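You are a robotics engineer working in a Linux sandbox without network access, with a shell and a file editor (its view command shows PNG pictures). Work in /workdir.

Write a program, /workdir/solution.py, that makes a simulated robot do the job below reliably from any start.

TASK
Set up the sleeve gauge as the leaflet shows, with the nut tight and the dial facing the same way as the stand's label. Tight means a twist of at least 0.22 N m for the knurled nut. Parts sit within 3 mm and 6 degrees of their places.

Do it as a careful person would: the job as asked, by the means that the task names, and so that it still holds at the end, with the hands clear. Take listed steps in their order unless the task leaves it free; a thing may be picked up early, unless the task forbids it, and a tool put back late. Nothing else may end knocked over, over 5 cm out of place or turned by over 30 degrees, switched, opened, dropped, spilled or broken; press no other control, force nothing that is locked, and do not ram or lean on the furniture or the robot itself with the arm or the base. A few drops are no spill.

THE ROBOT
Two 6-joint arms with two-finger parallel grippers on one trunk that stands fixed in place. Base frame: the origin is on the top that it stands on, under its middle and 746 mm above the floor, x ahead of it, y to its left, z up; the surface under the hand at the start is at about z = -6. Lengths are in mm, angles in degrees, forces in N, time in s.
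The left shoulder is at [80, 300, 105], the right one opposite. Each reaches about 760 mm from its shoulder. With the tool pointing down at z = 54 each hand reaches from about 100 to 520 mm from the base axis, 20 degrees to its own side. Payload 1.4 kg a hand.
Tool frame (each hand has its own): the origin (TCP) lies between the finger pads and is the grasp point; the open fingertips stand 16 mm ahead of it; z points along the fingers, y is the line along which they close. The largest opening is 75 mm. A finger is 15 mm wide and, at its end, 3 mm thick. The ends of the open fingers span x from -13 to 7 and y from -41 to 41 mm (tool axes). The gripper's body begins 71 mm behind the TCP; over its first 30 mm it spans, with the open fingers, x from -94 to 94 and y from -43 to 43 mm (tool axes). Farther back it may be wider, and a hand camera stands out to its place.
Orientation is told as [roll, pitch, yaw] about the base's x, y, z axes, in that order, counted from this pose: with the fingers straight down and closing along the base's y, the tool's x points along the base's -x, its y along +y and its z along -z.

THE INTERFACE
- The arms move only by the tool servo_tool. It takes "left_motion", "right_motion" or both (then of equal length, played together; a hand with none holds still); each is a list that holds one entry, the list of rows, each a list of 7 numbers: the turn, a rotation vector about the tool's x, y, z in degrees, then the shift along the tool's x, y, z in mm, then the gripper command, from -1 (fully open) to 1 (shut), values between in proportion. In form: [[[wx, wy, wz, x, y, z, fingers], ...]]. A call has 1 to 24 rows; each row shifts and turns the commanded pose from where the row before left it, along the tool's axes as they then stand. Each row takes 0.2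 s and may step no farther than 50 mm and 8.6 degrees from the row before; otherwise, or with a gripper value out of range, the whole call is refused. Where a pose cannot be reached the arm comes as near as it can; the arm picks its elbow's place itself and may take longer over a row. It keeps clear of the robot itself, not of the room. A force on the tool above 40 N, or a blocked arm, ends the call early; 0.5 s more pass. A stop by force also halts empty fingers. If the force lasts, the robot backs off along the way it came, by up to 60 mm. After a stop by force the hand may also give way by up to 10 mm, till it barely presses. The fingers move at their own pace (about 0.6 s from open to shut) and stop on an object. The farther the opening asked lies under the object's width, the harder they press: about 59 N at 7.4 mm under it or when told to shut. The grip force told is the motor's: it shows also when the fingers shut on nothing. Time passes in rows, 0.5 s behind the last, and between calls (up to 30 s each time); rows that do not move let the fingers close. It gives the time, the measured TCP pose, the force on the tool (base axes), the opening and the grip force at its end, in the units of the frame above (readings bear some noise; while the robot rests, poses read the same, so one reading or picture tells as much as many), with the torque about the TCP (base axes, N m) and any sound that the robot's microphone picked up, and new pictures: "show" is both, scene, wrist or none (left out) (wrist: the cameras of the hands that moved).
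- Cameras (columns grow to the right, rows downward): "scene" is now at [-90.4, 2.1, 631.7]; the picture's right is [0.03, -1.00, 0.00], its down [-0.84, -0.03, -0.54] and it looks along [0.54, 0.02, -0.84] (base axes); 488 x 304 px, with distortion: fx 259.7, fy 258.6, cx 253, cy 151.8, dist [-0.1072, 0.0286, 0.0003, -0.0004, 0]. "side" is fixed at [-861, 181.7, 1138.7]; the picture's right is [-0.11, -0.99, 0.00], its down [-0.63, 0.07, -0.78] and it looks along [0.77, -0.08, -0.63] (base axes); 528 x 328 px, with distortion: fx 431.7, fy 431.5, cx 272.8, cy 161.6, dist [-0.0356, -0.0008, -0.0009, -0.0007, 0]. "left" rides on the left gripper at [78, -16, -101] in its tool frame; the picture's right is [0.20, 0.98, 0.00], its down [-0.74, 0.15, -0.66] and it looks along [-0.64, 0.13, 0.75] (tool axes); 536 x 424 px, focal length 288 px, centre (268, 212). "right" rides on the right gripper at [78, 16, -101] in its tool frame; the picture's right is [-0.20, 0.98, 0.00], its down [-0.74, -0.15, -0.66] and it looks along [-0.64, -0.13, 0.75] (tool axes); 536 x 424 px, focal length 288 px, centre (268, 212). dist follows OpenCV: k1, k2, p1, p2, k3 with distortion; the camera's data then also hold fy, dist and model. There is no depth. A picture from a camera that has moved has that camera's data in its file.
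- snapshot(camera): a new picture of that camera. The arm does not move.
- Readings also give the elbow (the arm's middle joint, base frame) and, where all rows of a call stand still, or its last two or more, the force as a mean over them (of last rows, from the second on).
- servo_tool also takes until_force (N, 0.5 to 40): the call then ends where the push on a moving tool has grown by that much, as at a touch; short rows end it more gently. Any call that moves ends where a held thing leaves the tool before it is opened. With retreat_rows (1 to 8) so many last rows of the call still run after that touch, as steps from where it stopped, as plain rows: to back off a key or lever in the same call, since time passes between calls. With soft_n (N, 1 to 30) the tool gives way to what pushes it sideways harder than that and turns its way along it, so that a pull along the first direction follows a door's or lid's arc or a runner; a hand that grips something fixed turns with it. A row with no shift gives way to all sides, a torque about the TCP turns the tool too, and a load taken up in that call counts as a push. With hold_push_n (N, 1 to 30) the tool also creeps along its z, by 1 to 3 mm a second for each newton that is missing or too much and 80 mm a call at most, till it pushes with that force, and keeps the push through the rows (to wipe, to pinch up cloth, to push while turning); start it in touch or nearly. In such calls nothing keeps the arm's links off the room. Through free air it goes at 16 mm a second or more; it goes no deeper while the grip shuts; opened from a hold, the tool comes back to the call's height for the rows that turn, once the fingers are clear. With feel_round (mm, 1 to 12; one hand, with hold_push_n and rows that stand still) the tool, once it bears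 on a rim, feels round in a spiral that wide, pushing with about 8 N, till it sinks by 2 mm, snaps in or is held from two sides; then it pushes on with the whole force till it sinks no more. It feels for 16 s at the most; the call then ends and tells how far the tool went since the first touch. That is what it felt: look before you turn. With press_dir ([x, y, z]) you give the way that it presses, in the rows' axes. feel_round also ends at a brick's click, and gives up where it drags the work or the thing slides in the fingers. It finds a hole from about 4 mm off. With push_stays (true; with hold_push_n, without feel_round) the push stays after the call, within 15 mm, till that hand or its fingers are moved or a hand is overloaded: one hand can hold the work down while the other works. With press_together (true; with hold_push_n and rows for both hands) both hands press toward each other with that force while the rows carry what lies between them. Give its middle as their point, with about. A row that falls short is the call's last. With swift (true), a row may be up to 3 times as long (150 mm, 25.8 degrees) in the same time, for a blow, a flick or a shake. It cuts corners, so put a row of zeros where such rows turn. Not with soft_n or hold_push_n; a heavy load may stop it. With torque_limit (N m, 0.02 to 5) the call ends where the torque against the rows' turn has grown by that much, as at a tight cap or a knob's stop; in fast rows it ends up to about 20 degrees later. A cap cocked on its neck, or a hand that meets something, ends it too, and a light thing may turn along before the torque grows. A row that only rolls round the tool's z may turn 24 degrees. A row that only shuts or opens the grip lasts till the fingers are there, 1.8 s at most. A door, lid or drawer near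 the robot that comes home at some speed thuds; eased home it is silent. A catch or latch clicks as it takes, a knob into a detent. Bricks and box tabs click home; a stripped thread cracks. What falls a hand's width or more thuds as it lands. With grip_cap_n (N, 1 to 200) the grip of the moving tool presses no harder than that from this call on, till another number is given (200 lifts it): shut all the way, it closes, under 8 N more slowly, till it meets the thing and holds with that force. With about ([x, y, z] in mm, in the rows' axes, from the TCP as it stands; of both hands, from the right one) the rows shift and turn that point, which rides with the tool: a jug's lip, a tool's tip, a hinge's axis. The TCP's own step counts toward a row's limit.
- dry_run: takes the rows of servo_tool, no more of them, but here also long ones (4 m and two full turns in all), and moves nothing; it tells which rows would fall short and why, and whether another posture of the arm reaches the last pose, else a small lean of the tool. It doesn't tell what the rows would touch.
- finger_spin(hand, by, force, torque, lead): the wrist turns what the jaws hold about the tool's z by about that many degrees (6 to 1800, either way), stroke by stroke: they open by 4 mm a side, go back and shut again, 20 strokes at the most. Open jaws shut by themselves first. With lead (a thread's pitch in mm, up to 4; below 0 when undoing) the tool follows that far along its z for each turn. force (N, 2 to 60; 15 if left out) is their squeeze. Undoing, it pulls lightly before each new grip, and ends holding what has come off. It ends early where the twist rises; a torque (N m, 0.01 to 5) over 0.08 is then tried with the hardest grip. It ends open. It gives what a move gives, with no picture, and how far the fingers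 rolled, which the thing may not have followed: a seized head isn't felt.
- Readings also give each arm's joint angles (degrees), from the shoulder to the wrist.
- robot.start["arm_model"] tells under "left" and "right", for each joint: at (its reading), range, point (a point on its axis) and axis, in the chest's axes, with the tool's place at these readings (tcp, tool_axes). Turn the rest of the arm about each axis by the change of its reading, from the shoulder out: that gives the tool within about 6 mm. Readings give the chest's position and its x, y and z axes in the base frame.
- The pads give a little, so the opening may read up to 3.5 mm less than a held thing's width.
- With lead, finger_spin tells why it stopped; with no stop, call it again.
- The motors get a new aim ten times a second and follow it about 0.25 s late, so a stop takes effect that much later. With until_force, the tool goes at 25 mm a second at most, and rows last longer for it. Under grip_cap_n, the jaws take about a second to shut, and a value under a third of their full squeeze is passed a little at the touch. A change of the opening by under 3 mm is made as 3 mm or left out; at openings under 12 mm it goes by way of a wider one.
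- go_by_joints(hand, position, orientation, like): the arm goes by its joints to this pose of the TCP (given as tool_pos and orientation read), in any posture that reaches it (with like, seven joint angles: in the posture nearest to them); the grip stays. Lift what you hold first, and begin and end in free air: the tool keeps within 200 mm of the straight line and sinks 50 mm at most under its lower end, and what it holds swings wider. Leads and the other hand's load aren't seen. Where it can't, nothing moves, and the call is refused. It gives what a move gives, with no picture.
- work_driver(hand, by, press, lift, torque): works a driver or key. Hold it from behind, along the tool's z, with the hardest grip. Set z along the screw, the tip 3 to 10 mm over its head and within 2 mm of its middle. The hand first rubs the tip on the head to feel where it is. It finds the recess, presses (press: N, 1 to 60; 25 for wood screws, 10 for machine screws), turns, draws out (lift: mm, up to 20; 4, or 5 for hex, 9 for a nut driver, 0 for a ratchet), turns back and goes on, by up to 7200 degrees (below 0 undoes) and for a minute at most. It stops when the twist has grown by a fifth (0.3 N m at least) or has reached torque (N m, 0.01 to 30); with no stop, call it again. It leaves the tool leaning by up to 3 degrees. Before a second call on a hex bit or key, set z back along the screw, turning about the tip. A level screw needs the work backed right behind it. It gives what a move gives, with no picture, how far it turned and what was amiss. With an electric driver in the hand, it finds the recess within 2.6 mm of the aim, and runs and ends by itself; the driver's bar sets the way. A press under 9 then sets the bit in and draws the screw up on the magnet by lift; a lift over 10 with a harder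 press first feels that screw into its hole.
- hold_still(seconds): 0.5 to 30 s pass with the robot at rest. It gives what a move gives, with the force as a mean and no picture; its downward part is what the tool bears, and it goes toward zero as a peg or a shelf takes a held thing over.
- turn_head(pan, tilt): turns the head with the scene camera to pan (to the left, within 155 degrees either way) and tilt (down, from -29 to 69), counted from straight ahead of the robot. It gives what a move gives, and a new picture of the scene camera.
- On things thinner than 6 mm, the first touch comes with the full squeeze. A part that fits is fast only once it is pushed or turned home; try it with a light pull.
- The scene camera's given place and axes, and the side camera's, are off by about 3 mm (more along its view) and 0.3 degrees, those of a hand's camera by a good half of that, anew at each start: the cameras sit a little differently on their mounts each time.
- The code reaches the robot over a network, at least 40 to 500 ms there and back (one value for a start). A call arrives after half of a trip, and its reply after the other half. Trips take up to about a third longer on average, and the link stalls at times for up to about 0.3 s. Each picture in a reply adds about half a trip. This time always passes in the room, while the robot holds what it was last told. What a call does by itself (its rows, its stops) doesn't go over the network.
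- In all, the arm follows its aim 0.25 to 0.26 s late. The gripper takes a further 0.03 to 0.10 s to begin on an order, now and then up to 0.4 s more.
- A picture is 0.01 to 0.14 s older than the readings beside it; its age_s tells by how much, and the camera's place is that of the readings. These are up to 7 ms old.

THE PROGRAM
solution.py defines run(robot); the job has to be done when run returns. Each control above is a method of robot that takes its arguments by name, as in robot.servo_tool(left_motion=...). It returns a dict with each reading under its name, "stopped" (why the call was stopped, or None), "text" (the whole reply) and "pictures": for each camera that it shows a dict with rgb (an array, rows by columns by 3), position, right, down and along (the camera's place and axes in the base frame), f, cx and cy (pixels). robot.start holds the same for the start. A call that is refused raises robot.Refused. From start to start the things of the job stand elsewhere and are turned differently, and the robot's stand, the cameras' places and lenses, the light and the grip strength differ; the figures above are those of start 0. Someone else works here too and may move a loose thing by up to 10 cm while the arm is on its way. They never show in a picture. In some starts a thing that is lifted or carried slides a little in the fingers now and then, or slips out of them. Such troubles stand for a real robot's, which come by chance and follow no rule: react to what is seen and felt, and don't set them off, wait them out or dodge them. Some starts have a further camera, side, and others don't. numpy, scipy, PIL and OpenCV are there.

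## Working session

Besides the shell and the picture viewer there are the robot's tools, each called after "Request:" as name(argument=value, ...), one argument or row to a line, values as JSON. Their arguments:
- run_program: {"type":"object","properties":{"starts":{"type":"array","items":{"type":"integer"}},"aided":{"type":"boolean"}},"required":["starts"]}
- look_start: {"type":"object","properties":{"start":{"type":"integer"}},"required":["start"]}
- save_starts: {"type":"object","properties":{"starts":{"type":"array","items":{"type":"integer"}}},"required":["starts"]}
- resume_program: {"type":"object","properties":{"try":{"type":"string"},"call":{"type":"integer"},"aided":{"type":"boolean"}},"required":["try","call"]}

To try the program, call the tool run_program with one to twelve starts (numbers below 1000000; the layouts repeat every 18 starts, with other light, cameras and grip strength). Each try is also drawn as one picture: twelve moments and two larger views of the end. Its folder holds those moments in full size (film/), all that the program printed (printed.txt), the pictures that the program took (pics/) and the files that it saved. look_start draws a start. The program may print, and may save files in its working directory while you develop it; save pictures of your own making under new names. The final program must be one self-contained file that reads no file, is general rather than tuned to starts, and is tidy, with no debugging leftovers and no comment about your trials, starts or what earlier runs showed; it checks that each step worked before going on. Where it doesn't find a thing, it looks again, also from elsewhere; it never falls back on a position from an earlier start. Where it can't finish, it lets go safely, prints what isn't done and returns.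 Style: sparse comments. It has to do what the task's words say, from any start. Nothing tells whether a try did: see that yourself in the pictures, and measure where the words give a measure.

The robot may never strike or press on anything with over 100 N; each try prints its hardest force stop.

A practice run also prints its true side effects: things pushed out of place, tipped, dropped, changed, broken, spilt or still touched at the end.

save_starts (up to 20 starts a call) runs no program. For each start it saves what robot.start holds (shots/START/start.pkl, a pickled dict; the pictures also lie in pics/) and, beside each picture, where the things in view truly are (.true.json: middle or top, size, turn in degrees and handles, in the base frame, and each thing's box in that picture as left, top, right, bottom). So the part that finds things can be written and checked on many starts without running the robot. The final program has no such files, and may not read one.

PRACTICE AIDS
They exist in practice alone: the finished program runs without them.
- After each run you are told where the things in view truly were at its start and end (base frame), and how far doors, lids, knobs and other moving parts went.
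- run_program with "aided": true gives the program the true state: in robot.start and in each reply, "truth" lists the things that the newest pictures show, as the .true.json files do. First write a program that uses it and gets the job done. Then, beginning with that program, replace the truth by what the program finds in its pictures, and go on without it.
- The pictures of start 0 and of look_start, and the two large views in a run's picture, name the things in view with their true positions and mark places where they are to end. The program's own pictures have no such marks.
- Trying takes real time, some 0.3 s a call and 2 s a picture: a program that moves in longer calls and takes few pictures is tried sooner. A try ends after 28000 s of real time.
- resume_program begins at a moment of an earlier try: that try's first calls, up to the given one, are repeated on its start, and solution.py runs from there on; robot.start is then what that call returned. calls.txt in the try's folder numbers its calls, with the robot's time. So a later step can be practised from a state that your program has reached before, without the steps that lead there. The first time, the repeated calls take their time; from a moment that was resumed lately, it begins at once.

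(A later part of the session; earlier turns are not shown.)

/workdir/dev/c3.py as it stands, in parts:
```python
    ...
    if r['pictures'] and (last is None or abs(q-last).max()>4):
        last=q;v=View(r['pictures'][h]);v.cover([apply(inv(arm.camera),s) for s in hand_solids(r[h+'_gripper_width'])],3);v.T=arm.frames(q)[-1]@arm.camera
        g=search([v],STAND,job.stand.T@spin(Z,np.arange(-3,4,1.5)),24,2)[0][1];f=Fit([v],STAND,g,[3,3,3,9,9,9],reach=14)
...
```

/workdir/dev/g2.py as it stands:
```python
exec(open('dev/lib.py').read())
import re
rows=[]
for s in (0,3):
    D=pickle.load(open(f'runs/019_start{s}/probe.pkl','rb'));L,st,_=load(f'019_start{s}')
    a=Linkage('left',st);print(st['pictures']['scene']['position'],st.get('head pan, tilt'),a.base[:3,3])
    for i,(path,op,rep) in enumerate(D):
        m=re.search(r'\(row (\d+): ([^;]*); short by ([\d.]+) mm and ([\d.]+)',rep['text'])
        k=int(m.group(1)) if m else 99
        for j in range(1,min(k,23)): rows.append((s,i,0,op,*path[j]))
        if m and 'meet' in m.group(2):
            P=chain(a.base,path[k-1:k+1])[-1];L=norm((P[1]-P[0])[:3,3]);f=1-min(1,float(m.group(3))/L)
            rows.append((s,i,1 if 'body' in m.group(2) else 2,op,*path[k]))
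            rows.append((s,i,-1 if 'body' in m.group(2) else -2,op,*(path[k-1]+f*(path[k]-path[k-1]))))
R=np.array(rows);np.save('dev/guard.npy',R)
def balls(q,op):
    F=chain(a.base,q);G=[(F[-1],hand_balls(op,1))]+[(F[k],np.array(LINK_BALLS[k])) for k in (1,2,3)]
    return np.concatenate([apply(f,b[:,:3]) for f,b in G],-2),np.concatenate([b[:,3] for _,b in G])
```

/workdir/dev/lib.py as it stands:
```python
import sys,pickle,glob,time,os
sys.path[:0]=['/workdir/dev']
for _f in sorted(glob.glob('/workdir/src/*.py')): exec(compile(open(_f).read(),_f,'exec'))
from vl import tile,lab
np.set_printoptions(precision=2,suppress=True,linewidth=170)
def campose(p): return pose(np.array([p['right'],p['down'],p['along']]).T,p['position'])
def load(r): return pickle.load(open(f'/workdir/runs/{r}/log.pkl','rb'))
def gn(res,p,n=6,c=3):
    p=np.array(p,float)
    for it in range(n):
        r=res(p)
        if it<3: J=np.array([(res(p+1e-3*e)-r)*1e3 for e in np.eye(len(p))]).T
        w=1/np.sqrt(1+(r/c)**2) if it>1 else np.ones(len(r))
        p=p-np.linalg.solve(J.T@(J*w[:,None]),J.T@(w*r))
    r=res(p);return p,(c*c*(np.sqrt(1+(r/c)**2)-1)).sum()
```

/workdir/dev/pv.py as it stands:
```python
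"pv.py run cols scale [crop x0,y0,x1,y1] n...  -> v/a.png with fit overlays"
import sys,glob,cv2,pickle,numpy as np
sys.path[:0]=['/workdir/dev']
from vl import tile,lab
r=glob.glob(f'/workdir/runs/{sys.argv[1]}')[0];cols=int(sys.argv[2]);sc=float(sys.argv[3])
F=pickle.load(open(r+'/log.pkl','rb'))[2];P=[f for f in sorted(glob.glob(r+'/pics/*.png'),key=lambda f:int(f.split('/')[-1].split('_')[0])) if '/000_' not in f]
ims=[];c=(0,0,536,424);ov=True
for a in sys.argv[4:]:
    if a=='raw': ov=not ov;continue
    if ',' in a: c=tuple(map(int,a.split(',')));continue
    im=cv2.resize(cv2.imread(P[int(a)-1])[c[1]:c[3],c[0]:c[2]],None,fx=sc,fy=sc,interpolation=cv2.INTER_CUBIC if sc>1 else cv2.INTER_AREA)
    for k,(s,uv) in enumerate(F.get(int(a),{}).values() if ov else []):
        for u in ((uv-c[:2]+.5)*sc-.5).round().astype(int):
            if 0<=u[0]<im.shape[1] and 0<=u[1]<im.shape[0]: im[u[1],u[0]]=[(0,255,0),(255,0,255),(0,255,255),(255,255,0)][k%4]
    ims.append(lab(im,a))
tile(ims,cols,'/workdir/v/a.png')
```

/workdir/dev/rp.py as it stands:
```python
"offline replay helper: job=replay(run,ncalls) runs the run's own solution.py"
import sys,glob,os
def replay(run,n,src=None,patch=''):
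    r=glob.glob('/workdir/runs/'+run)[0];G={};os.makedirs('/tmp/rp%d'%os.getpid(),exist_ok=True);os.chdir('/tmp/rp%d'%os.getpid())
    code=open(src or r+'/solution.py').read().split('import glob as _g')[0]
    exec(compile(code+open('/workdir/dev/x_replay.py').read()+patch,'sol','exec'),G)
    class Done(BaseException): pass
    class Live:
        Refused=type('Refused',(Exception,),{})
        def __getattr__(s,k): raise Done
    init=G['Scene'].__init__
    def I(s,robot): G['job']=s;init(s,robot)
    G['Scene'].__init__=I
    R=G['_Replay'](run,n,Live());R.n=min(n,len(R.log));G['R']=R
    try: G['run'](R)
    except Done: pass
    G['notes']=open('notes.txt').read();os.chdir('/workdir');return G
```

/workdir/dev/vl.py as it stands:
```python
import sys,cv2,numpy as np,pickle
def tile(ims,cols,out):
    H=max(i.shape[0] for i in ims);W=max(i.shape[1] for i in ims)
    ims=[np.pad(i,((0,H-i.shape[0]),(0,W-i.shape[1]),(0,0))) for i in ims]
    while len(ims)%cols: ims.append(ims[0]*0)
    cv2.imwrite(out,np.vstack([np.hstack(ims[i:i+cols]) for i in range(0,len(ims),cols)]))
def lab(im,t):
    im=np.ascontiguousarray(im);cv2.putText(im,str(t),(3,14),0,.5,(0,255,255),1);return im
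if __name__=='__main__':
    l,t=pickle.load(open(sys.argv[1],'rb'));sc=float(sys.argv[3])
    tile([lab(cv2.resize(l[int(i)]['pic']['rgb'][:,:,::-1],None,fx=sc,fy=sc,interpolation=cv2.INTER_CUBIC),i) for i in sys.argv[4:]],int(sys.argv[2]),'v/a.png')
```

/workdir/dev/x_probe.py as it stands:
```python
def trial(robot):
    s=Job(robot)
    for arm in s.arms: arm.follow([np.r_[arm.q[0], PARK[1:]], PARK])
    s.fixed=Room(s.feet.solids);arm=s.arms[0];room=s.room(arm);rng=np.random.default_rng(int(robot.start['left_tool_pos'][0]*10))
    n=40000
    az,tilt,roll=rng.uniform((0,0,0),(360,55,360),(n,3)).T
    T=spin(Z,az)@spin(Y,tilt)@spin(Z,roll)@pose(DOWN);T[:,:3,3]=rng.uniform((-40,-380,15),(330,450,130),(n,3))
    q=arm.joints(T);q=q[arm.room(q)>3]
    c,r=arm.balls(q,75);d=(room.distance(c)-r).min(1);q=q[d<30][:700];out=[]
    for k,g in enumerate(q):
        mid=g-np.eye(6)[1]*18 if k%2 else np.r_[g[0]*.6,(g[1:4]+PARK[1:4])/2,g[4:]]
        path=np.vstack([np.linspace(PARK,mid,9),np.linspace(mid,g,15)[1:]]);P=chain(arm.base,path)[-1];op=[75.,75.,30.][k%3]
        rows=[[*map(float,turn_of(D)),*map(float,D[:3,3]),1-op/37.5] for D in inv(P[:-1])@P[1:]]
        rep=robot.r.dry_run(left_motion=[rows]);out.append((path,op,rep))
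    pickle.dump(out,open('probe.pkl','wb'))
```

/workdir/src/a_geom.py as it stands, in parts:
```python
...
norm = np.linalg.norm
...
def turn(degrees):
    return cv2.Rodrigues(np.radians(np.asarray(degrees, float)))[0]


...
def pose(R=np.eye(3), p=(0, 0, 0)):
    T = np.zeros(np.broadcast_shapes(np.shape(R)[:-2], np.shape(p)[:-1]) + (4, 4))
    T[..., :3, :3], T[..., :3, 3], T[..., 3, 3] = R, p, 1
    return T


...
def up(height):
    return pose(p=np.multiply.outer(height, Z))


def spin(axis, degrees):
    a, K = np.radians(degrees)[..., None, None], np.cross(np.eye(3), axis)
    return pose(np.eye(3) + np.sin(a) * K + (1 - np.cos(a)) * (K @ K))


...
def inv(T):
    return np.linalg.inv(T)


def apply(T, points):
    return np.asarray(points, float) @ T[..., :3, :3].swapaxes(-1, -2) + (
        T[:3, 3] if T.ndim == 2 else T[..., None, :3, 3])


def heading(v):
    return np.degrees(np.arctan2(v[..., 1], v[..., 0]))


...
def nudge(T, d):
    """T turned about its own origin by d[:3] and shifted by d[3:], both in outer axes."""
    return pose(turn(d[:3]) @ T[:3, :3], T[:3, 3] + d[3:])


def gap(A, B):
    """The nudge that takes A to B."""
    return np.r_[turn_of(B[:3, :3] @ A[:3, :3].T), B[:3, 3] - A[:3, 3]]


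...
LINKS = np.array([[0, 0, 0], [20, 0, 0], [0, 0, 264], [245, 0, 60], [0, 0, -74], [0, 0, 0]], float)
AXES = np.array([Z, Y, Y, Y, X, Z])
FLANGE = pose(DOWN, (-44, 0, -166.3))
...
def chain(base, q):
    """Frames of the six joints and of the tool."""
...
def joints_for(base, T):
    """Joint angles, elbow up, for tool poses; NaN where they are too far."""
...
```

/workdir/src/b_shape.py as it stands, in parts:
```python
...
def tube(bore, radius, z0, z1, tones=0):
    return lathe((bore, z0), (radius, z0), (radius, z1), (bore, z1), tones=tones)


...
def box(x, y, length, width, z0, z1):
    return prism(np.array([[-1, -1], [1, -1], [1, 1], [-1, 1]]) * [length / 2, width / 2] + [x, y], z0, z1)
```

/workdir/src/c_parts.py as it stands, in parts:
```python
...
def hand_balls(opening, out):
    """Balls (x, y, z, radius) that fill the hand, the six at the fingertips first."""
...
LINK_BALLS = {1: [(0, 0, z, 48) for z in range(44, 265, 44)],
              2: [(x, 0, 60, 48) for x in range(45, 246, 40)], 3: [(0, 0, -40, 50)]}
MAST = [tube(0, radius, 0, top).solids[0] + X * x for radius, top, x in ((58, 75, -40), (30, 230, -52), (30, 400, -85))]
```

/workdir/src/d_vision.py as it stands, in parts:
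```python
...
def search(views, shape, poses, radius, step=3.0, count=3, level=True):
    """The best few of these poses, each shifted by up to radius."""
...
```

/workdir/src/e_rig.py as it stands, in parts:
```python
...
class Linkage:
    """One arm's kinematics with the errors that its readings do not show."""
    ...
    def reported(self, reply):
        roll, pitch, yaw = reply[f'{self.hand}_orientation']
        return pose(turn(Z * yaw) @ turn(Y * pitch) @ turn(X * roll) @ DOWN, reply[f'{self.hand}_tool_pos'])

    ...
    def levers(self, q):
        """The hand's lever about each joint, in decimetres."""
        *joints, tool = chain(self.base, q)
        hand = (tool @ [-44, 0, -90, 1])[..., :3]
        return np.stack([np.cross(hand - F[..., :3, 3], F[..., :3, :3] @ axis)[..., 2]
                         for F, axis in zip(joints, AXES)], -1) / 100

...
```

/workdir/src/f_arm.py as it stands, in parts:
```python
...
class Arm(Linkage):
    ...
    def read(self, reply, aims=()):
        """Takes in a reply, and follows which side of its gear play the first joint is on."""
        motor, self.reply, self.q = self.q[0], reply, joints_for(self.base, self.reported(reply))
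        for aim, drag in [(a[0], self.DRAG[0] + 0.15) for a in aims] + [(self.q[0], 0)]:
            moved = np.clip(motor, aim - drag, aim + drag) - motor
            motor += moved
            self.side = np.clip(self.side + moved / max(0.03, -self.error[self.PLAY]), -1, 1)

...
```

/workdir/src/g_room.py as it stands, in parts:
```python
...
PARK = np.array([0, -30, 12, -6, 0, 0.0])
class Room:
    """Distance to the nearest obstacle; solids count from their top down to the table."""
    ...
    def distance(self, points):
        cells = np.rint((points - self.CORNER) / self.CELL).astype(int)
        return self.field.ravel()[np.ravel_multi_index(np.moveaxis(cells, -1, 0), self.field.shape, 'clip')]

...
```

```bash
cd /workdir && cat > dev/g7.py <<'E'
exec(open('dev/lib.py').read())
import re
nh=52;np.set_printoptions(precision=0)
def seg(c,a,b):
    d=b-a;t=(((c-a)*d).sum(-1)/(d*d).sum(-1)).clip(0,1);return norm(c-a-t[...,None]*d,axis=-1)
mast=Room(MAST)
for r in sorted(glob.glob('runs/'+sys.argv[1]+'_start*')):
    L,st,_=load(r[5:]);A={h:Linkage(h,st) for h in ('left','right')}
    def balls(a,q,op):
        F=chain(a.base,q);G=[(F[-1],hand_balls(op,a.out))]+[(F[k],np.array(LINK_BALLS[k])) for k in (1,2,3)]
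        return np.concatenate([apply(f,b[:,:3]) for f,b in G],-2),np.concatenate([b[:,3] for _,b in G])
    n=0
    for i,(name,k,rep) in enumerate(L):
        if 'short by' in rep['text'] and n<3:
            n+=1;h='left' if 'left_motion' in k else 'right';a=A[h];o=A['left' if h=='right' else 'right']
            q=joints_for(a.base,a.reported(rep));c,rad=balls(a,q,rep[h+'_gripper_width']);co,ro=balls(o,joints_for(o.base,o.reported(rep)),75);F=chain(a.base,q)
            ds=dict(mast=mast.distance(c)-rad+99*(mast.distance(c)>77),base=(seg(c,a.base[:3,3]*[1,1,0],a.base[:3,3])-rad-52)[:nh],upper=(seg(c,F[1][:3,3],F[2][:3,3])-rad-48)[:nh],obase=seg(c,o.base[:3,3]*[1,1,0],o.base[:3,3])-rad-52,other=(norm(c[:,None]-co,axis=2)-ro).min(1)-rad)
            print(r[5:],i,h,q,F[-1][:3,3],{k:(int(d.min()),int(d.argmin())) for k,d in ds.items() if d.min()<50},re.search(r'\(row.*?\)',rep['text']).group(0)[:90],rep['stopped'])
E
python dev/g7.py 018
```

```text
018_start11 473 left [-83.   2.  34. -52.  -2. -29.] [110.  16.  28.] {'mast': (22, 33)} (row 2: the arm would meet the robot's body; short by 4.0 mm and 1.0 degrees) None
018_start11 492 left [-85.   1.  28. -43.  -2. -28.] [102.  16.  59.] {'mast': (29, 30)} (row 4: the arm would meet the robot's body; short by 4.0 mm and 0.0 degrees) None
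018_start11 494 left [-85.   1.  30. -46.  -2. -28.] [101.  17.  48.] {'mast': (22, 33)} (row 2: the arm would meet the robot's body; short by 6.0 mm and 0.0 degrees) None
018_start13 178 right [ 92. -27.  45. -20.  -3. -66.] [  23. -160.   79.] {'base': (32, 31), 'upper': (17, 31)} (row 16: the arm would meet the robot's body; short by 3.0 mm and 0.0 degrees) None
018_start13 180 right [ 92. -27.  45. -20.  -3. -66.] [  24. -159.   79.] {'base': (43, 31), 'upper': (28, 31)} (row 1: the arm would meet the robot's body; short by 4.0 mm and 0.0 degrees) None
018_start13 183 right [ 92. -26.  51. -26.  -3. -66.] [  23. -161.   52.] {'base': (36, 34), 'upper': (21, 34)} (row 2: the arm would meet the robot's body; short by 3.0 mm and 0.0 degrees) None
018_start14 486 left [-85.  38. -27. -27.   7.  35.] [ 100. -165.   81.] {'obase': (28, 33), 'other': (18, 37)} (row 2: the arm would meet the robot's body; short by 13.0 mm and 1.0 degrees) None
018_start14 488 left [-85.  39. -27. -27.   7.  35.] [  99. -163.   77.] {'obase': (27, 33), 'other': (17, 37)} (row 5: the arm would meet the robot's body; short by 6.0 mm and 0.0 degrees) None
018_start14 489 left [-85.  39. -26. -27.   7.  35.] [  99. -162.   75.] {'obase': (27, 33), 'other': (17, 37)} (row 2: the arm would meet the robot's body; short by 3.0 mm and 0.0 degrees) None
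018_start3 298 right [ 79.  41. -32. -17.  -3.  21.] [166. 126.  81.] {} (row 8: the arm would meet the other arm; short by 2.0 mm and 6.0 degrees) None
018_start3 313 right [ 58.  37. -47.  -4.   1.  46.] [319.  51. 175.] {} (row 13: joint 4 at its end (1 is at the shoulder) None
018_start3 436 right [ 69.  29. -55.  -4.  17. 117.] [223. 151. 299.] {} (row 6: joint 6 at its end (1 is at the shoulder) None
018_start8 57 left [-80. -17.  46. -23.   4. -55.] [132. 176.  58.] {'base': (42, 31), 'upper': (26, 31)} (row 4: the arm would meet the robot's body; short by 4.0 mm and 0.0 degrees) None
018_start8 60 left [-80. -15.  51. -29.   4. -55.] [130. 177.  32.] {'base': (39, 34), 'upper': (23, 34)} (row 2: the arm would meet the robot's body; short by 4.0 mm and 0.0 degrees) None
018_start8 100 left [-32.  -8.  36.  -3.  17. -70.] [210. 308. 110.] {'base': (46, 30), 'upper': (29, 33)} (row 2: joint 4 at its end (1 is at the shoulder) None
```

```bash
cd /workdir && cat > dev/g8.py <<'E'
exec(open('dev/g2.py').read())
nh=52;np.set_printoptions(precision=0)
def seg(c,a,b):
    d=b-a;t=(((c-a)*d).sum(-1)/(d*d).sum(-1)).clip(0,1);return norm(c-a-t[...,None]*d,axis=-1)
R=R[R[:,2]>=0];o=Linkage('right',st)
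Fo=chain(o.base,PARK);G=[(Fo[-1],hand_balls(75,-1))]+[(Fo[k],np.array(LINK_BALLS[k])) for k in (1,2,3)]
co,ro=np.concatenate([apply(f,b[:,:3]) for f,b in G],-2),np.concatenate([b[:,3] for _,b in G])
Room.FAR=140
feet=Room(MAST+[apply(b@up(-105),s) for b in (a.base,o.base) for s in (tube(0,52,0,145)+box(0,0,84,204,0,8)).solids]);oth=Room([],(co,ro))
F=chain(a.base,R[:,4:])
for name,extra in (('plain',[]),('wide',[(x,y,z,15) for x,z in ((-8,-55),(-40,-55),(-75,-60)) for y in (-55,55)]),('box',[(x,y,z,15) for x,z in ((-8,-55),(-40,-20),(-75,-40)) for y in (-50,50)])):
  for fixedop in (0,1):
    C=np.zeros((len(R),65,3))
    for op in (30,75): C[R[:,3]==op],rad=balls(R[R[:,3]==op][:,4:],75 if fixedop else op)
    rad=rad.copy();rad[49]-=22;rad[48]-=15;rad[47]-=5;rad[52:]-=12
    if extra: e=np.array(extra,float);C=np.concatenate([apply(F[-1],e[:,:3]),C],1);rad=np.r_[e[:,3],rad]
    n=nh+len(extra)
    d=feet.distance(C)-rad;d[:,n:n+6]=99;d=np.minimum(d.min(1),(seg(apply(inv(F[1]),C[:,:n]),0*Z,264*Z)-rad[:n]-44).min(1));d2=(oth.distance(C)-rad).min(1)
    print(name,fixedop,[(t,int((d[R[:,2]==1]>t).sum()),int((d[R[:,2]==0]<=t).sum())) for t in (0,5,10,15,20,25,30)])
print('other',np.sort(d2[R[:,2]==2]),[(t,int((d2[R[:,2]==0]<=t).sum())) for t in (0,10,20,30,40,50,60,70)])
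E
python dev/g8.py
```

```text
[-90.4   2.1 631.7] [1.7, 57.3] [ 60.  300.  105.1]
[-393.  -271.8  583.8] None [ 60.1 299.9 105. ]
plain 0 [(0, 262, 96), (5, 191, 239), (10, 126, 545), (15, 79, 896), (20, 43, 1327), (25, 28, 1820), (30, 17, 2450)]
plain 1 [(0, 230, 136), (5, 152, 306), (10, 93, 654), (15, 57, 1049), (20, 27, 1524), (25, 12, 2102), (30, 9, 2750)]
wide 0 [(0, 229, 154), (5, 159, 329), (10, 98, 704), (15, 58, 1062), (20, 30, 1522), (25, 19, 2083), (30, 11, 2738)]
wide 1 [(0, 222, 158), (5, 150, 343), (10, 92, 721), (15, 53, 1085), (20, 27, 1560), (25, 12, 2157), (30, 8, 2812)]
box 0 [(0, 231, 149), (5, 155, 337), (10, 95, 699), (15, 52, 1089), (20, 28, 1580), (25, 17, 2128), (30, 12, 2799)]
box 1 [(0, 217, 180), (5, 142, 365), (10, 85, 735), (15, 46, 1134), (20, 23, 1648), (25, 12, 2235), (30, 9, 2893)]
other [-26. -26. -25. -25. -22. -17. -17. -17. -16. -15. -15. -15. -15. -15. -15. -15. -14. -14. -13. -11.  -9.  -9.  -8.  -8.  -7.  -7.  -6.  -5.  -4.  -4.  -4.  -3.  -2.
  -2.  -1.   0.   0.   1.   7.   8.  10.  14.  19.  20.  24.  24.  25.  25.  30.  31.  40.  43.  44.  50.] [(0, 145), (10, 212), (20, 282), (30, 411), (40, 565), (50, 720), (60, 875), (70, 1005)]
```

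```bash
cd /workdir && python - <<'E'
import pickle,re,numpy as np
np.set_printoptions(precision=0,suppress=True)
D=pickle.load(open('runs/019_start3/probe.pkl','rb'))
for p,o,r in D:
    if 'joint' in r['text']: print(r['text'],p[int(re.search(r'\(row (\d+)',r['text'])[1])],r['every row is in reach'])
E
cat dev/c3.py | head -40
```

```text
from rp import *
G=replay(sys.argv[1],52);globals().update(G)
arm=job.arms[int(sys.argv[2])];h=arm.hand;R2=_Replay(sys.argv[1],10**6);out=[];last=None;dirs=np.zeros(6);prev=None;C=arm.reported(R2.start)
for n,k,_ in R2.log:
    r=getattr(R2,n)(**k)
    if h+'_motion' not in k: continue
    q=joints_for(arm.base,arm.reported(r))
    if r['pictures'] and (last is None or abs(q-last).max()>4):
        last=q;v=View(r['pictures'][h]);v.cover([apply(inv(arm.camera),s) for s in hand_solids(r[h+'_gripper_width'])],3);v.T=arm.frames(q)[-1]@arm.camera
        g=search([v],STAND,job.stand.T@spin(Z,np.arange(-3,4,1.5)),24,2)[0][1];f=Fit([v],STAND,g,[3,3,3,9,9,9],reach=14)
        if f.score>.45 and f.count>250:
            out.append((q,inv(v.T)@f.T,inv(f.doubt(v)+Calibration.NOISE),np.sign(q-prev)))
            print(R2.i,q.round(),f'{f.score:.2f}',gap(job.stand.T,f.T),abs((np.array(r[h+'_joint angles'])[REAL_JOINTS]-ZERO)*arm.sign-q).max().round(1),gap(inv(arm.reported(r))@camera_pose(r['pictures'][h]),arm.mount).round())
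    if not r['pictures']: prev=globals().get('cur',q);cur=q
pickle.dump((out,arm.base,arm.mount,arm.expected,job.stand.T),open('dev/c3.pkl','wb'))Traceback (most recent call last):
  File "<stdin>", line 5, in <module>
KeyError: 'every row is in reach'
```

```bash
cd /workdir && python - <<'E'
import pickle,re,numpy as np
np.set_printoptions(precision=0,suppress=True)
D=pickle.load(open('runs/019_start3/probe.pkl','rb'))
for p,o,r in D:
    if 'joint' in r['text']: print(r,p[int(re.search(r'\(row (\d+)',r['text'])[1])])
E
cat > dev/c4.py <<'E'
exec(open('dev/lib.py').read())
from scipy.optimize import least_squares
D,base,mount,exp,ST=pickle.load(open('dev/c3.pkl','rb'));L,st,_=load('018_start11');a=Linkage('left',st)
Q=np.array([d[0] for d in D]);LO=np.array([d[1] for d in D]);W=np.array([np.linalg.cholesky(d[2]).T for d in D]);S=np.array([d[3] for d in D]);lev=a.levers(Q)
def model(p,on):
    off,lean,h,mnt,stand=p[:6],p[6:8],p[8],p[9:15],p[15:18];r=p[18:];x={}
    for k in on: x[k],r=r[:len(SP[k])],r[len(SP[k]):]
    g=lambda k:x.get(k,np.zeros(len(SP[k])))
    q=Q+off+g('play')*S+g('sag')*lev+g('gain')*Q/100+g('quad')*((Q-Q.mean(0))/50)**2+g('sin')*np.sin(np.radians(2*Q))+g('cos')*np.cos(np.radians(2*Q))
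    T=nudge(base,np.r_[lean,0,0,0,h]);geo=g('geo').reshape(6,3);ax=g('ax').reshape(6,3)
    for j in range(6): T=T@pose(turn(ax[j]),LINKS[j]+geo[j])@spin(AXES[j],q[:,j])
    lo=LO.copy();lo[:,2,3]*=1+g('f')[0]/100
    T=T@FLANGE@nudge(mount,exp[16:22]+mnt+g('mnt'))@lo;M=nudge(ST,np.r_[g('st')[:2],stand,g('st')[2]])
    return np.array([gap(M,t) for t in T])
SP=dict(play=[.5]*6,sag=[1]*6,gain=[3]*6,quad=[2]*6,sin=[2]*6,cos=[2]*6,geo=[4]*18,ax=[1.5]*18,f=[3],mnt=[3,3,3,8,8,8],st=[2,2,5])
s0=np.r_[[5]*6,.5,.5,8,.15,.15,.15,.4,.3,.5,5,20,20]
for on in [[]]+[[k] for k in SP]+[['sin','cos']]:
    sp=np.concatenate([s0]+[SP[k] for k in on])
    r=least_squares(lambda p:np.r_[(W@model(p,on)[...,None]).ravel(),p/sp],np.zeros(len(sp)),x_scale=sp);print(on,round(r.cost),r.x[:9].round(1),r.x[18:].round(1))
    if not on: print(np.c_[Q.round(),model(r.x,on).round(1),LO[:,:3,3].round()])
E
OMP_NUM_THREADS=1 python dev/c4.py
```

```text
{'stopped': None, 'text': 'left hand would fall short: row 8 (row 8: joint 2 at its end (1 is at the shoulder); short by 7.0 mm and 2.0 degrees; another posture of the arm reaches the last pose)', 'left hand would fall short': 'row 8 (row 8: joint 2 at its end (1 is at the shoulder); short by 7.0 mm and 2.0 degrees; another posture of the arm reaches the last pose)', 'pictures': {}} [-78. -90.  68. -47.  -4.  90.]
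[] 1357 [-2.6  0.6 -1.   8.1 -1.6  0.9  0.7  0.5  8.2] []
[[  10.   -20.    11.   -10.   -19.    55.     0.1   -1.2    0.9    5.3   -2.2   -5.6 -118.  -155.   363. ]
 [ -45.    -5.    -9.    -7.    -6.    70.     0.     0.4   -0.5   -8.5   -2.7    1.4  -10.    48.   469. ]
 [ -63.   -20.    20.   -11.    45.  -105.    -0.2    0.2    0.5    6.1    0.2    0.7   90.  -141.   363. ]
 [ -35.    -6.     6.   -12.    31.  -106.    -0.2    0.4    0.1   -3.6   -0.5    1.8  115.   -46.   333. ]
 [ -10.    -0.     1.    -7.    30.  -111.     0.3    0.9    0.    -3.3    3.4    3.3  160.   114.   350. ]
 [ -33.    20.    -6.   -26.    17.   -87.    -0.3    0.5   -0.5   -5.6   -2.1    0.9   -3.   -58.   219. ]
 [ -16.    29.   -27.   -11.     1.   113.     0.1    0.1    0.4    5.5    1.2   -1.    -7.   -70.   242. ]
 [   5.    22.     1.   -34.   -35.    35.     0.    -0.1    0.1   -2.3    0.5    2.8    6.   -50.   224. ]
 [   7.    27.    -8.   -26.    -0.   -93.    -1.2    0.4    0.4    4.4    0.5    0.9  -56.   117.   310. ]
 [   4.    10.   -12.   -14.    14.  -101.    -0.7    0.3   -0.9   -2.8    0.2    3.3  -13.   116.   404. ]
 [ -77.     4.    28.   -43.     6.    42.    -0.5   -0.    -0.1  -11.5   -4.2    3.   238.   159.   331. ]
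 [  -5.    26.   -10.   -28.    -3.   -43.    -0.3   -0.4    0.2    2.9    3.7    1.1  -81.    -2.   229. ]
 [   5.    31.   -12.   -26.   -16.    87.     0.4    0.     0.4    4.8    2.7   -0.    34.   -93.   165. ]
 [   3.    25.    -2.   -36.   -13.    87.     0.3   -0.2   -0.2    0.4   -0.8    1.6   41.   -88.   152. ]
 [ -15.    28.   -14.   -24.     1.  -103.    -0.2    0.1   -0.1    4.3    1.6   -0.7  -10.    -3.   230. ]
 [  -4.    25.   -16.   -25.    -7.    27.     0.1   -0.3    0.2    3.7    2.1   -0.4  -31.  -100.   197. ]
 [   3.    -0.     2.   -30.   -17.    89.     0.2    0.2   -0.2   -4.    -1.     4.9   37.  -125.   284. ]
 [  30.    18.    -3.   -20.   -49.    93.     0.6    0.2   -0.2   -3.4    1.8    2.9   63.  -105.   350. ]
 [  28.    21.    11.   -31.   -31.    79.     0.5   -0.5   -0.2   -5.5    0.3    1.9   42.  -179.   174. ]
 [  -0.    14.    10.   -38.    -9.   -53.    -0.7   -0.3   -0.5   -4.3   -0.2    1.7  -71.    23.   258. ]]
['play'] 1103 [-2.   0.5  0.   7.5 -1.7  0.8  0.7  0.3  9.1] [-0.3 -0.2 -0.   0.2 -0.2 -0.2]
['sag'] 1197 [-10.3   0.4  -8.9  10.5  -1.5   1.1   0.6   0.2   2.2] [ 0.   0.   2.4 -3.   1.2  0. ]
['gain'] 1173 [ 8.  -0.5  1.7  7.  -1.6  0.9  0.5 -0.1  9.3] [ 0.2 -0.8 -2.9 -0.2 -2.6 -0.1]
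['quad'] 984 [-1.9  0.7 -2.   9.  -0.9  0.9  0.3  0.7  4.9] [ 0.3  0.5  3.5 -4.9 -0.9 -0. ]
['sin'] 1197 [ 5.8 -0.4  1.5  7.  -1.6  0.7  0.5  0.1  8.9] [ 0.1 -0.4 -1.  -0.2 -0.9  0.1]
['cos'] 998 [ 1.1  0.6  1.5  7.6 -1.7  0.7  0.3  0.9  8.3] [-0.3 -0.2 -2.6  0.4  0.7 -0.2]
['geo'] 925 [11.2 -1.  -0.9  9.1 -1.1  0.2 -0.1  1.1  8.6] [ -0.3  -1.6   2.1  -3.5  -1.5   2.1  -0.   -1.5 -14.5   0.3  -1.5   1.6   1.4  -1.5  -5.9   1.4  -3.1   4.1]
['ax'] 1001 [-7.5  1.1 -1.9 11.7 -0.5  0.4  0.1  0.1  8.3] [ 0.6  0.7 -0.7 -0.9  0.1  5.3  1.5 -0.2  1.8 -1.8  1.1 -1.  -0.  -3.7  0.4 -0.  -0.8  0. ]
['f'] 1344 [-4.3  0.8 -1.1  8.1 -1.6  1.   0.7  0.3  9.1] [0.9]
['mnt'] 1305 [-3.5  0.8 -1.4  8.3 -1.7  0.7  0.7  0.5  9.8] [ 0.  -0.6 -0.4  3.   0.1  5.1]
['st'] 1342 [-2.9  0.8 -1.1  8.1 -1.7  0.9 -0.2  2.8 15.5] [-1.1  2.4 -6.1]
['sin', 'cos'] 811 [ 4.6  0.7  2.5  5.3 -1.7  0.8  0.1  0.4  8. ] [ 0.  -1.  -1.  -1.8 -0.7 -0.1 -0.5 -0.1 -2.6  1.4  0.8 -0.1]
```

```bash
cd /workdir && cat > dev/c5.py <<'E'
exec(open('dev/lib.py').read())
D,base,mount,exp,ST=pickle.load(open('dev/c3.pkl','rb'));L,st,_=load('018_start11');a=Linkage('left',st)
tr={}
for n,k,r in L:
    for t in (r.get('truth') or []):
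        tr.setdefault(t['name'] if isinstance(t,dict) else t,[]).append(t)
for k in ('vee block','brass spacer'): print(tr[k][0],tr[k][-1])
print(ST[:3,3],heading(ST[:3,0]),exp[16:])
print({k:v for k,v in st['pictures']['left'].items() if k!='rgb'})
E
python dev/c5.py; ls runs/018_start11; cat runs/018_start11/printed.txt | head
```

```text
{'name': 'vee block', 'centre': [465.0, 389.0, 6.0], 'size': [44.0, 56.0, 30.0], 'yaw': 173.0, 'tilt': 0, 'foot_top_z': [-9.0, 21.0]} {'name': 'vee block', 'centre': [498.0, 195.0, 37.0], 'size': [44.0, 56.0, 30.0], 'yaw': 30.0, 'tilt': 2, 'foot_top_z': [21.0, 52.0]}
{'name': 'brass spacer', 'centre': [636.0, 161.0, 19.0], 'size': [34.0, 34.0, 55.0], 'yaw': -14.0, 'tilt': 0, 'foot_top_z': [-9.0, 46.0]} {'name': 'brass spacer', 'centre': [636.0, 161.0, 19.0], 'size': [34.0, 34.0, 55.0], 'yaw': -14.0, 'tilt': 0, 'foot_top_z': [-9.0, 46.0]}
[445.43 196.02  22.  ] -145.5208340954038 [ 0.09 -0.01 -0.07 -0.63 -1.11  2.12]
{'position': array([177.4, 586.1, 182.2]), 'right': array([-0.2 ,  0.98,  0.01]), 'down': array([0.73, 0.14, 0.67]), 'along': array([ 0.65,  0.14, -0.75]), 'f': 288.5, 'cx': 268.0, 'cy': 212.0, 'age_s': 0.133}
calls.txt
film
film.png
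log.pkl
notes.txt
pics
printed.txt
solution.py
vee block: the vee block does not go in
vee block: the vee block does not go in
vee block: the left arm stopped in row 7 (left hand): the held thing left the tool; the co
vee block: the vee block does not go in
vee block: the left arm stopped in row 4 (left hand): the held thing left the tool; the co
vee block: the vee block does not go in
t))
         ~~~~~~~~~~~~~~~~~~~~~~~~~~~~~~~~~^^^^^^^^^^^^^
  File "solution.py", line 1638, in run
    job.install(part)
```

```bash
cd /workdir && dev/n 018_start11 | head -60 | cut -c1-170 | grep -v '^\[[0-9/]*\]     [gdsvn][a-z ]* \[' | head -40; python dev/pv.py 018_start11 2 1.0 1 4 19 20
```

```text
[33/14] leaflet 9.748505591601132 0.3687141450568601 [0 0 -9.1 15.1 -7.3 0.]
[39/17] sight stand 0.68 n803 [0.3 0 0 -1.5 2.7 6.7]
[39/17] sight stand 0.68 n818 [-0.2 0.1 0 -0.3 0.2 1.]
[39/17] sight stand 0.60 n882 [-0.2 0.1 -0.3 0.1 -0.6 0.7]
[48/20] sight stand 0.55 n737 [-0.5 -0.4 -0.6 -1.4 -2.9 3.9]
[48/20] sight stand 0.59 n876 [-0.6 0 0.7 8.4 4.5 2.2]
[48/20] sight stand 0.52 n844 [0.6 -0.8 0.2 -3.5 7.1 2.6]
[48/20] == vee block
[63/26] plan vee block left grasp 7 site 1 cost 4.6 pick 0.1 put 0.5
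[66/27] sight vee block 0.53 n274 [0.3 0 0.5 -2.7 -0.9 0.5]
[68/28] sight vee block 0.52 n293 [-0.1 0.2 0.3 -2.9 -0.9 0.4]
[75/28] grasp miss [0.1 0.4 0.2 -0.8 0 -0.5] tilt 6.0
[76/28] width 43.9
[80/29] hold vee block 0.52 n231 [0.2 0.4 0 0.8 0.9 -2.3]
[80/29] sight stand 0.13 n625 [0 0.8 1.1 2 -3.5 -3.8]
[80/29] off [0.3 1.8 0.4 -1.7 3 -1.9]
[87/30] hold vee block 0.54 n232 [-0.1 0.1 -0.2 0.8 -0.1 -1.1]
[87/30] sight stand 0.13 n646 [0.2 0.8 1.2 1.6 -3.4 -2.6]
[87/30] off [0.9 1.3 0.1 0 0.2 2.4]
[98/30] lowered vee block 4.0 [-1.6 -0.7 4.] tilt 6.0
[98/30] BLOCKED
[100/31] hold vee block 0.50 n233 [-0.4 -0.3 0.1 0.3 0 -0.6]
[100/31] sight stand 0.14 n612 [0.1 0.9 1 0.4 -3.1 -3.4]
[100/31] off [0.8 0.8 -0.3 -3.4 -0.2 -7.1]
[107/32] hold vee block 0.51 n230 [-0.1 0 -0.1 0.4 -0.1 -0.5]
[107/32] sight stand 0.16 n617 [0 -0.2 0.7 1.7 -0.7 0.2]
[107/32] off [0.8 0 0.1 -1.1 -0.2 -1.8]
[118/32] lowered vee block 4.4 [-0.1 -0.4 4.4] tilt 6.0
[118/32] BLOCKED
[120/33] hold vee block 0.49 n230 [-0.2 -0.1 0.1 0.3 0 -0.5]
[120/33] sight stand 0.14 n622 [0.2 1.1 1 0.8 -3.1 -3.1]
[120/33] off [1 1 -0.1 -4.9 0.6 -7.2]
[127/34] hold vee block 0.51 n230 [-0.1 0.1 0 0.4 -0.1 -0.4]
[127/34] sight stand 0.16 n604 [0 -0.2 0.9 2.1 -1.4 0.3]
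[127/34] off [0.8 0 -0.1 -1 -0.5 -1.6]
[138/34] lowered vee block 3.5 [0.3 -0.3 3.5] tilt 6.0
[138/34] BLOCKED
[140/35] hold vee block 0.51 n234 [-0.2 -0.1 0 0.2 0 -0.4]
[140/35] sight stand 0.15 n623 [0.1 0.9 1.2 1.4 -3.4 -3.3]
[140/35] off [0.7 1.4 0 -0.5 -1.1 -6.9]
```

View /workdir/v/a.png

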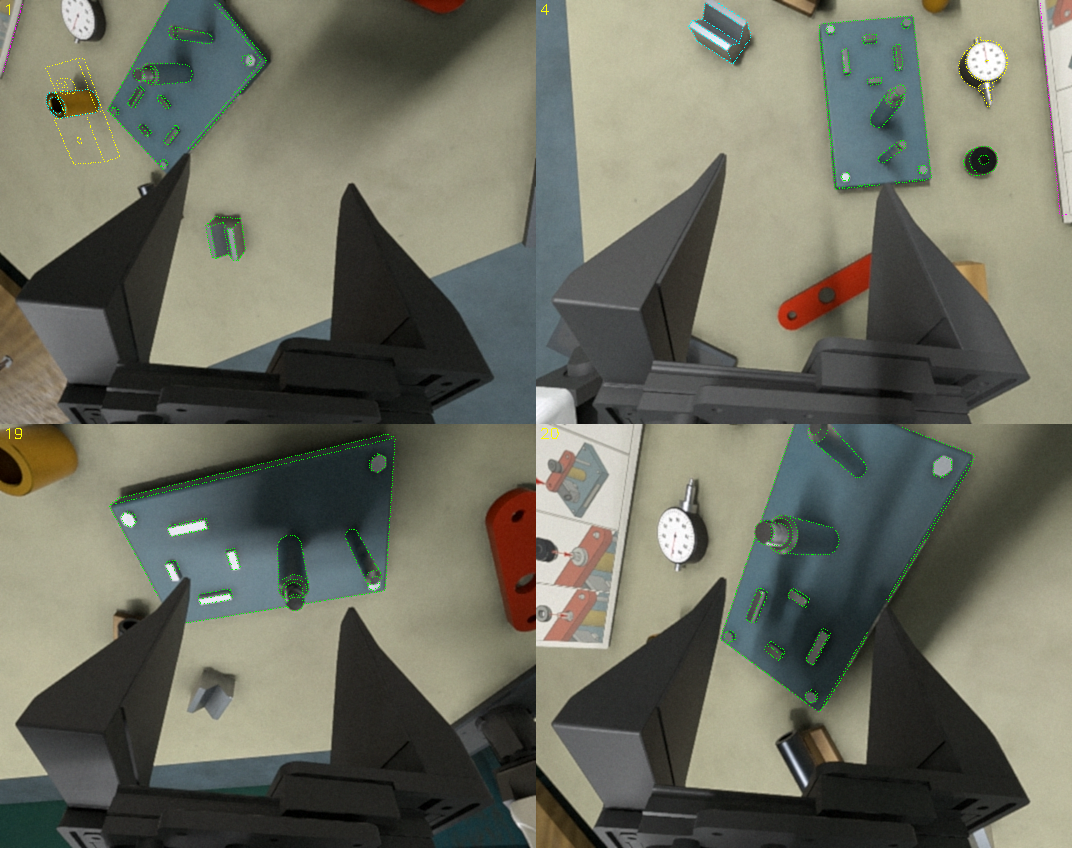

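```bash
cd /workdir && cat > dev/c5.py <<'E'
exec(open('dev/lib.py').read())
from scipy.optimize import least_squares
D,base,mount,exp,ST=pickle.load(open('dev/c3.pkl','rb'))
Q=np.array([d[0] for d in D]);LO=np.array([d[1] for d in D]);cam=nudge(mount,exp[16:22])
def dq(p): return joints_for(up(9)@base,nudge(ST,np.r_[0,0,p[:3],0])@inv(LO)@inv(cam))-Q
for lo in ('linear','cauchy'):
    r=least_squares(lambda p:np.r_[(dq(p)-p[3:]).ravel()/.3,p[3]/2],np.r_[0,0,0,0,0,0,7,0,0.],loss=lo,diff_step=1e-3);print(r.x)
np.set_printoptions(precision=1)
o=np.argsort(Q[:,1]);print(np.c_[o,Q.round()[o],dq(r.x)[o]])
E
python dev/c5.py; python - <<'E'
import pickle
L,st,_=pickle.load(open('/workdir/runs/018_start11/log.pkl','rb'));print(st['arm_model']['left']);print(st['left_joint angles'],st['left_tool_pos'],st['left_orientation'],st['chest axes'])
L,st,_=pickle.load(open('/workdir/runs/018_start2/log.pkl','rb'));print(st['arm_model']['left'])
E
```

```text
[ -3.04  -0.51 -26.83   0.03   1.11  -0.03   7.12  -0.96   1.5 ]
[ -3.36  -5.91 -25.63   0.     0.09   1.65   6.66  -0.91   1.17]
[[   0.    10.   -20.    11.   -10.   -19.    55.     1.2    2.1   -3.6   11.4   -0.9   -1.2]
 [   2.   -63.   -20.    20.   -11.    45.  -105.    -1.7    0.     0.5    9.5   -1.8    3. ]
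 [   3.   -35.    -6.     6.   -12.    31.  -106.     0.5    0.5    0.9    6.8   -1.3    0.5]
 [   1.   -45.    -5.    -9.    -7.    -6.    70.     0.3    0.     1.8    6.4   -0.8    1.2]
 [   4.   -10.    -0.     1.    -7.    30.  -111.     0.2   -0.3    2.1    5.7   -1.5    1. ]
 [  16.     3.    -0.     2.   -30.   -17.    89.    -0.     0.2    1.7    6.1   -0.7    1.2]
 [  10.   -77.     4.    28.   -43.     6.    42.     1.6    0.5    1.6    6.5   -1.7   -0.4]
 [   9.     4.    10.   -12.   -14.    14.  -101.    -0.2   -0.1    1.2    7.2   -0.5    2.2]
 [  19.    -0.    14.    10.   -38.    -9.   -53.     0.3    1.1   -0.2    7.5   -0.6    1.2]
 [  17.    30.    18.    -3.   -20.   -49.    93.    -0.     0.5    0.7    6.5   -1.     1.5]
 [   5.   -33.    20.    -6.   -26.    17.   -87.     0.8    0.9    0.6    6.8   -1.2    0.8]
 [  18.    28.    21.    11.   -31.   -31.    79.    -0.1    1.6   -1.1    7.6   -0.7    1.7]
 [   7.     5.    22.     1.   -34.   -35.    35.     0.     0.3    1.1    6.6   -0.8    1.2]
 [  13.     3.    25.    -2.   -36.   -13.    87.     0.2    0.1    1.5    6.8   -0.8    1.2]
 [  15.    -4.    25.   -16.   -25.    -7.    27.    -0.2   -1.2    3.     6.4   -1.     1.1]
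 [  11.    -5.    26.   -10.   -28.    -3.   -43.    -0.2   -0.2    1.8    6.9   -1.1    1.1]
 [   8.     7.    27.    -8.   -26.    -0.   -93.     0.    -0.9    1.8    6.9   -0.1    0.8]
 [  14.   -15.    28.   -14.   -24.     1.  -103.    -0.    -0.6    2.2    6.9   -1.3    1.3]
 [   6.   -16.    29.   -27.   -11.     1.   113.    -0.7   -1.6    3.8    6.3   -0.8    1.5]
 [  12.     5.    31.   -12.   -26.   -16.    87.    -0.3   -1.     2.8    6.4   -0.9    1.1]]
{'at': [-51.56, 24.88, 0.0, 83.61, 70.6, 90.11, -51.7], 'range': [[-148.0, 173.0], [-88.0, 118.0], [0.0, 0.0], [2.0, 175.0], [-88.0, 88.0], [2.0, 178.0], [-118.0, 118.0]], 'point': [[60.0, 300.0, -40.9], [72.5, 315.7, 0.0], [72.5, 315.7, 0.0], [141.5, 402.6, 239.5], [297.8, 599.5, 218.7], [323.0, 631.4, 145.4], [298.8, 601.0, 109.4]], 'axis': [[0.0, 0.0, -1.0], [-0.7833, 0.6217, 0.0], [0.0, 0.0, 0.0], [-0.7833, 0.6217, 0.0], [-0.7833, 0.6217, 0.0], [0.6216, 0.7832, 0.0159], [-0.0083, -0.0137, 0.9999]], 'slides': [False, False, False, False, False, False, False], 'tcp': [255.9, 602.9, -21.9], 'tool_axes': [[-1.0, 0.0025, -0.0083], [0.0024, 0.9999, 0.0137], [0.0083, 0.0137, -0.9999]]}
[-51.6, 24.9, 0.0, 83.6, 70.6, 90.1, -51.7] [256.0, 602.9, 83.2] [0.8, -0.5, -0.1] [[1.0, 0.0, 0.0], [0.0, 1.0, 0.0], [0.0, 0.0, 1.0]]
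{'at': [0.59, 25.02, 0.0, 76.02, 79.54, 89.44, 0.61], 'range': [[-148.0, 173.0], [-88.0, 118.0], [0.0, 0.0], [2.0, 175.0], [-88.0, 88.0], [2.0, 178.0], [-118.0, 118.0]], 'point': [[60.0, 300.0, -40.9], [80.0, 299.8, 0.0], [80.0, 299.8, 0.0], [191.7, 298.6, 239.3], [443.6, 296.0, 251.2], [482.4, 295.6, 176.8], [442.5, 295.7, 141.9]], 'axis': [[0.0, 0.0, -1.0], [0.0103, 0.9999, 0.0], [0.0, 0.0, 0.0], [0.0103, 0.9999, 0.0], [0.0103, 0.9999, 0.0], [0.9999, -0.0103, -0.0102], [0.0103, 0.0096, 0.9999]], 'slides': [False, False, False, False, False, False, False], 'tcp': [397.1, 294.4, 11.4], 'tool_axes': [[-0.9999, -0.0003, 0.0103], [-0.0004, 1.0, -0.0096], [-0.0103, -0.0096, -0.9999]]}
```

```bash
cd /workdir && python - <<'E'
s=open('dev/c4.py').read()
s=s.replace("Q=np.array","D=[d for i,d in enumerate(D) if i not in eval(sys.argv[1])]\nQ=np.array",1).replace("lo[:,2,3]*=1+g('f')[0]/100","lo[:,2,3]*=1+g('f')[0]/100;lo[:,:3,3]*=1+g('sc')[0]/100").replace("f=[3],","f=[3],sc=[5],")
open('dev/c4.py','w').write(s)
E
OMP_NUM_THREADS=1 python dev/c4.py 0,2
```

```text
[] 1105 [-11.2   0.9  -1.4   8.3  -1.3   0.8   0.5   0.3   8.8] []
[[ -45.    -5.    -9.    -7.    -6.    70.    -0.2    0.3   -0.4   -8.7   -2.7    2.8  -10.    48.   469. ]
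 [ -35.    -6.     6.   -12.    31.  -106.     0.1    0.1    0.2   -2.     0.8    3.8  115.   -46.   333. ]
 [ -10.    -0.     1.    -7.    30.  -111.     0.8    0.6    0.1   -2.3    5.5    3.5  160.   114.   350. ]
 [ -33.    20.    -6.   -26.    17.   -87.     0.1    0.3   -0.4   -5.2   -1.3    2.5   -3.   -58.   219. ]
 [ -16.    29.   -27.   -11.     1.   113.    -0.1   -0.2    0.4    6.    -0.1   -0.2   -7.   -70.   242. ]
 [   5.    22.     1.   -34.   -35.    35.    -0.2   -0.     0.    -2.5   -0.1    3.3    6.   -50.   224. ]
 [   7.    27.    -8.   -26.    -0.   -93.    -0.8    0.6    0.5    4.     0.1    0.   -56.   117.   310. ]
 [   4.    10.   -12.   -14.    14.  -101.    -0.3    0.4   -0.8   -2.7    2.2    2.6  -13.   116.   404. ]
 [ -77.     4.    28.   -43.     6.    42.    -0.6   -0.    -0.   -12.1   -4.6    4.8  238.   159.   331. ]
 [  -5.    26.   -10.   -28.    -3.   -43.    -0.2   -0.2    0.3    3.2    3.1    1.4  -81.    -2.   229. ]
 [   5.    31.   -12.   -26.   -16.    87.     0.2   -0.2    0.5    5.     1.4    0.3   34.   -93.   165. ]
 [   3.    25.    -2.   -36.   -13.    87.     0.1   -0.3   -0.1    0.3   -1.4    2.1   41.   -88.   152. ]
 [ -15.    28.   -14.   -24.     1.  -103.     0.2   -0.    -0.1    4.6    0.9   -0.2  -10.    -3.   230. ]
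 [  -4.    25.   -16.   -25.    -7.    27.    -0.    -0.1    0.2    3.6    1.2    0.3  -31.  -100.   197. ]
 [   3.    -0.     2.   -30.   -17.    89.     0.     0.    -0.1   -3.6   -1.     6.    37.  -125.   284. ]
 [  30.    18.    -3.   -20.   -49.    93.     0.5   -0.    -0.    -3.     1.5    3.3   63.  -105.   350. ]
 [  28.    21.    11.   -31.   -31.    79.     0.2   -0.6   -0.1   -5.6    0.6    2.4   42.  -179.   174. ]
 [  -0.    14.    10.   -38.    -9.   -53.    -0.5    0.    -0.5   -4.4    0.3    1.8  -71.    23.   258. ]]
['play'] 788 [-10.3   0.5   0.4   7.2  -1.5   0.7   0.8   0.   11.5] [-0.2 -0.2  0.   0.3  0.  -0.3]
['sag'] 889 [-20.3  -2.2  -7.8  10.4  -1.3   0.8   0.8   0.4   1.3] [ 0.   0.6  2.  -2.7  0.4  0. ]
['gain'] 812 [ 6.  -2.4  2.9  6.5 -1.4  0.9  0.5  0.4  8. ] [ 0.6  1.  -4.1 -0.9 -1.5 -0. ]
['quad'] 811 [-3.7  1.1 -3.  10.1 -1.3  0.2  0.4  0.3  2.8] [ 0.9 -1.5  2.4 -5.6 -0.1  0.1]
['sin'] 741 [ 8.6 -3.   3.2  6.7 -1.3  0.6  0.3  0.5  7.2] [ 0.5  0.3 -1.3 -0.4 -0.7  0.2]
['cos'] 784 [-3.7  1.2  0.8  8.2 -1.3  0.2  0.4  0.6  8.1] [-0.6 -0.7 -2.3  0.2  0.1 -0.4]
['geo'] 510 [ 2.4  0.6 -2.4  9.2 -1.   0.4  0.1  0.9  9. ] [  0.3   0.6   2.3  -7.   -0.7   2.3   0.4  -0.7 -20.6   2.   -0.7   2.2  -0.4  -0.7   0.4  -0.4  -4.6   3.9]
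['ax'] 608 [-4.8  2.5 -3.7 19.3 -1.7  0.4  0.1  0.1 11.5] [  0.8   1.   -0.4  -0.7   0.2   2.1   2.3  -0.3   1.3  -1.4   1.7  -0.9  -0.2 -12.    0.7  -0.2  -0.9   0. ]
['f'] 1102 [-11.9   1.1  -1.4   8.3  -1.3   0.9   0.5   0.2   9.4] [0.4]
['sc'] 910 [ 1.1  1.2 -2.9  8.9 -1.4  1.   0.6  0.9 11.7] [3.7]
['mnt'] 1053 [-11.    1.2  -1.9   8.5  -1.4   0.7   0.5   0.3  11.4] [ 0.2 -0.4 -0.4  2.5  0.4  6.1]
['st'] 1099 [-11.6   1.   -1.4   8.3  -1.3   0.8  -0.2   1.7  11.1] [-1.   1.4 -4.3]
['sin', 'cos'] 551 [12.3 -1.9  3.2  4.3 -1.4  0.4  0.1  0.3  8.5] [ 0.3  0.  -1.1 -2.3 -0.6  0.  -0.7  1.2 -1.8  2.1  0.2 -0.2]
```

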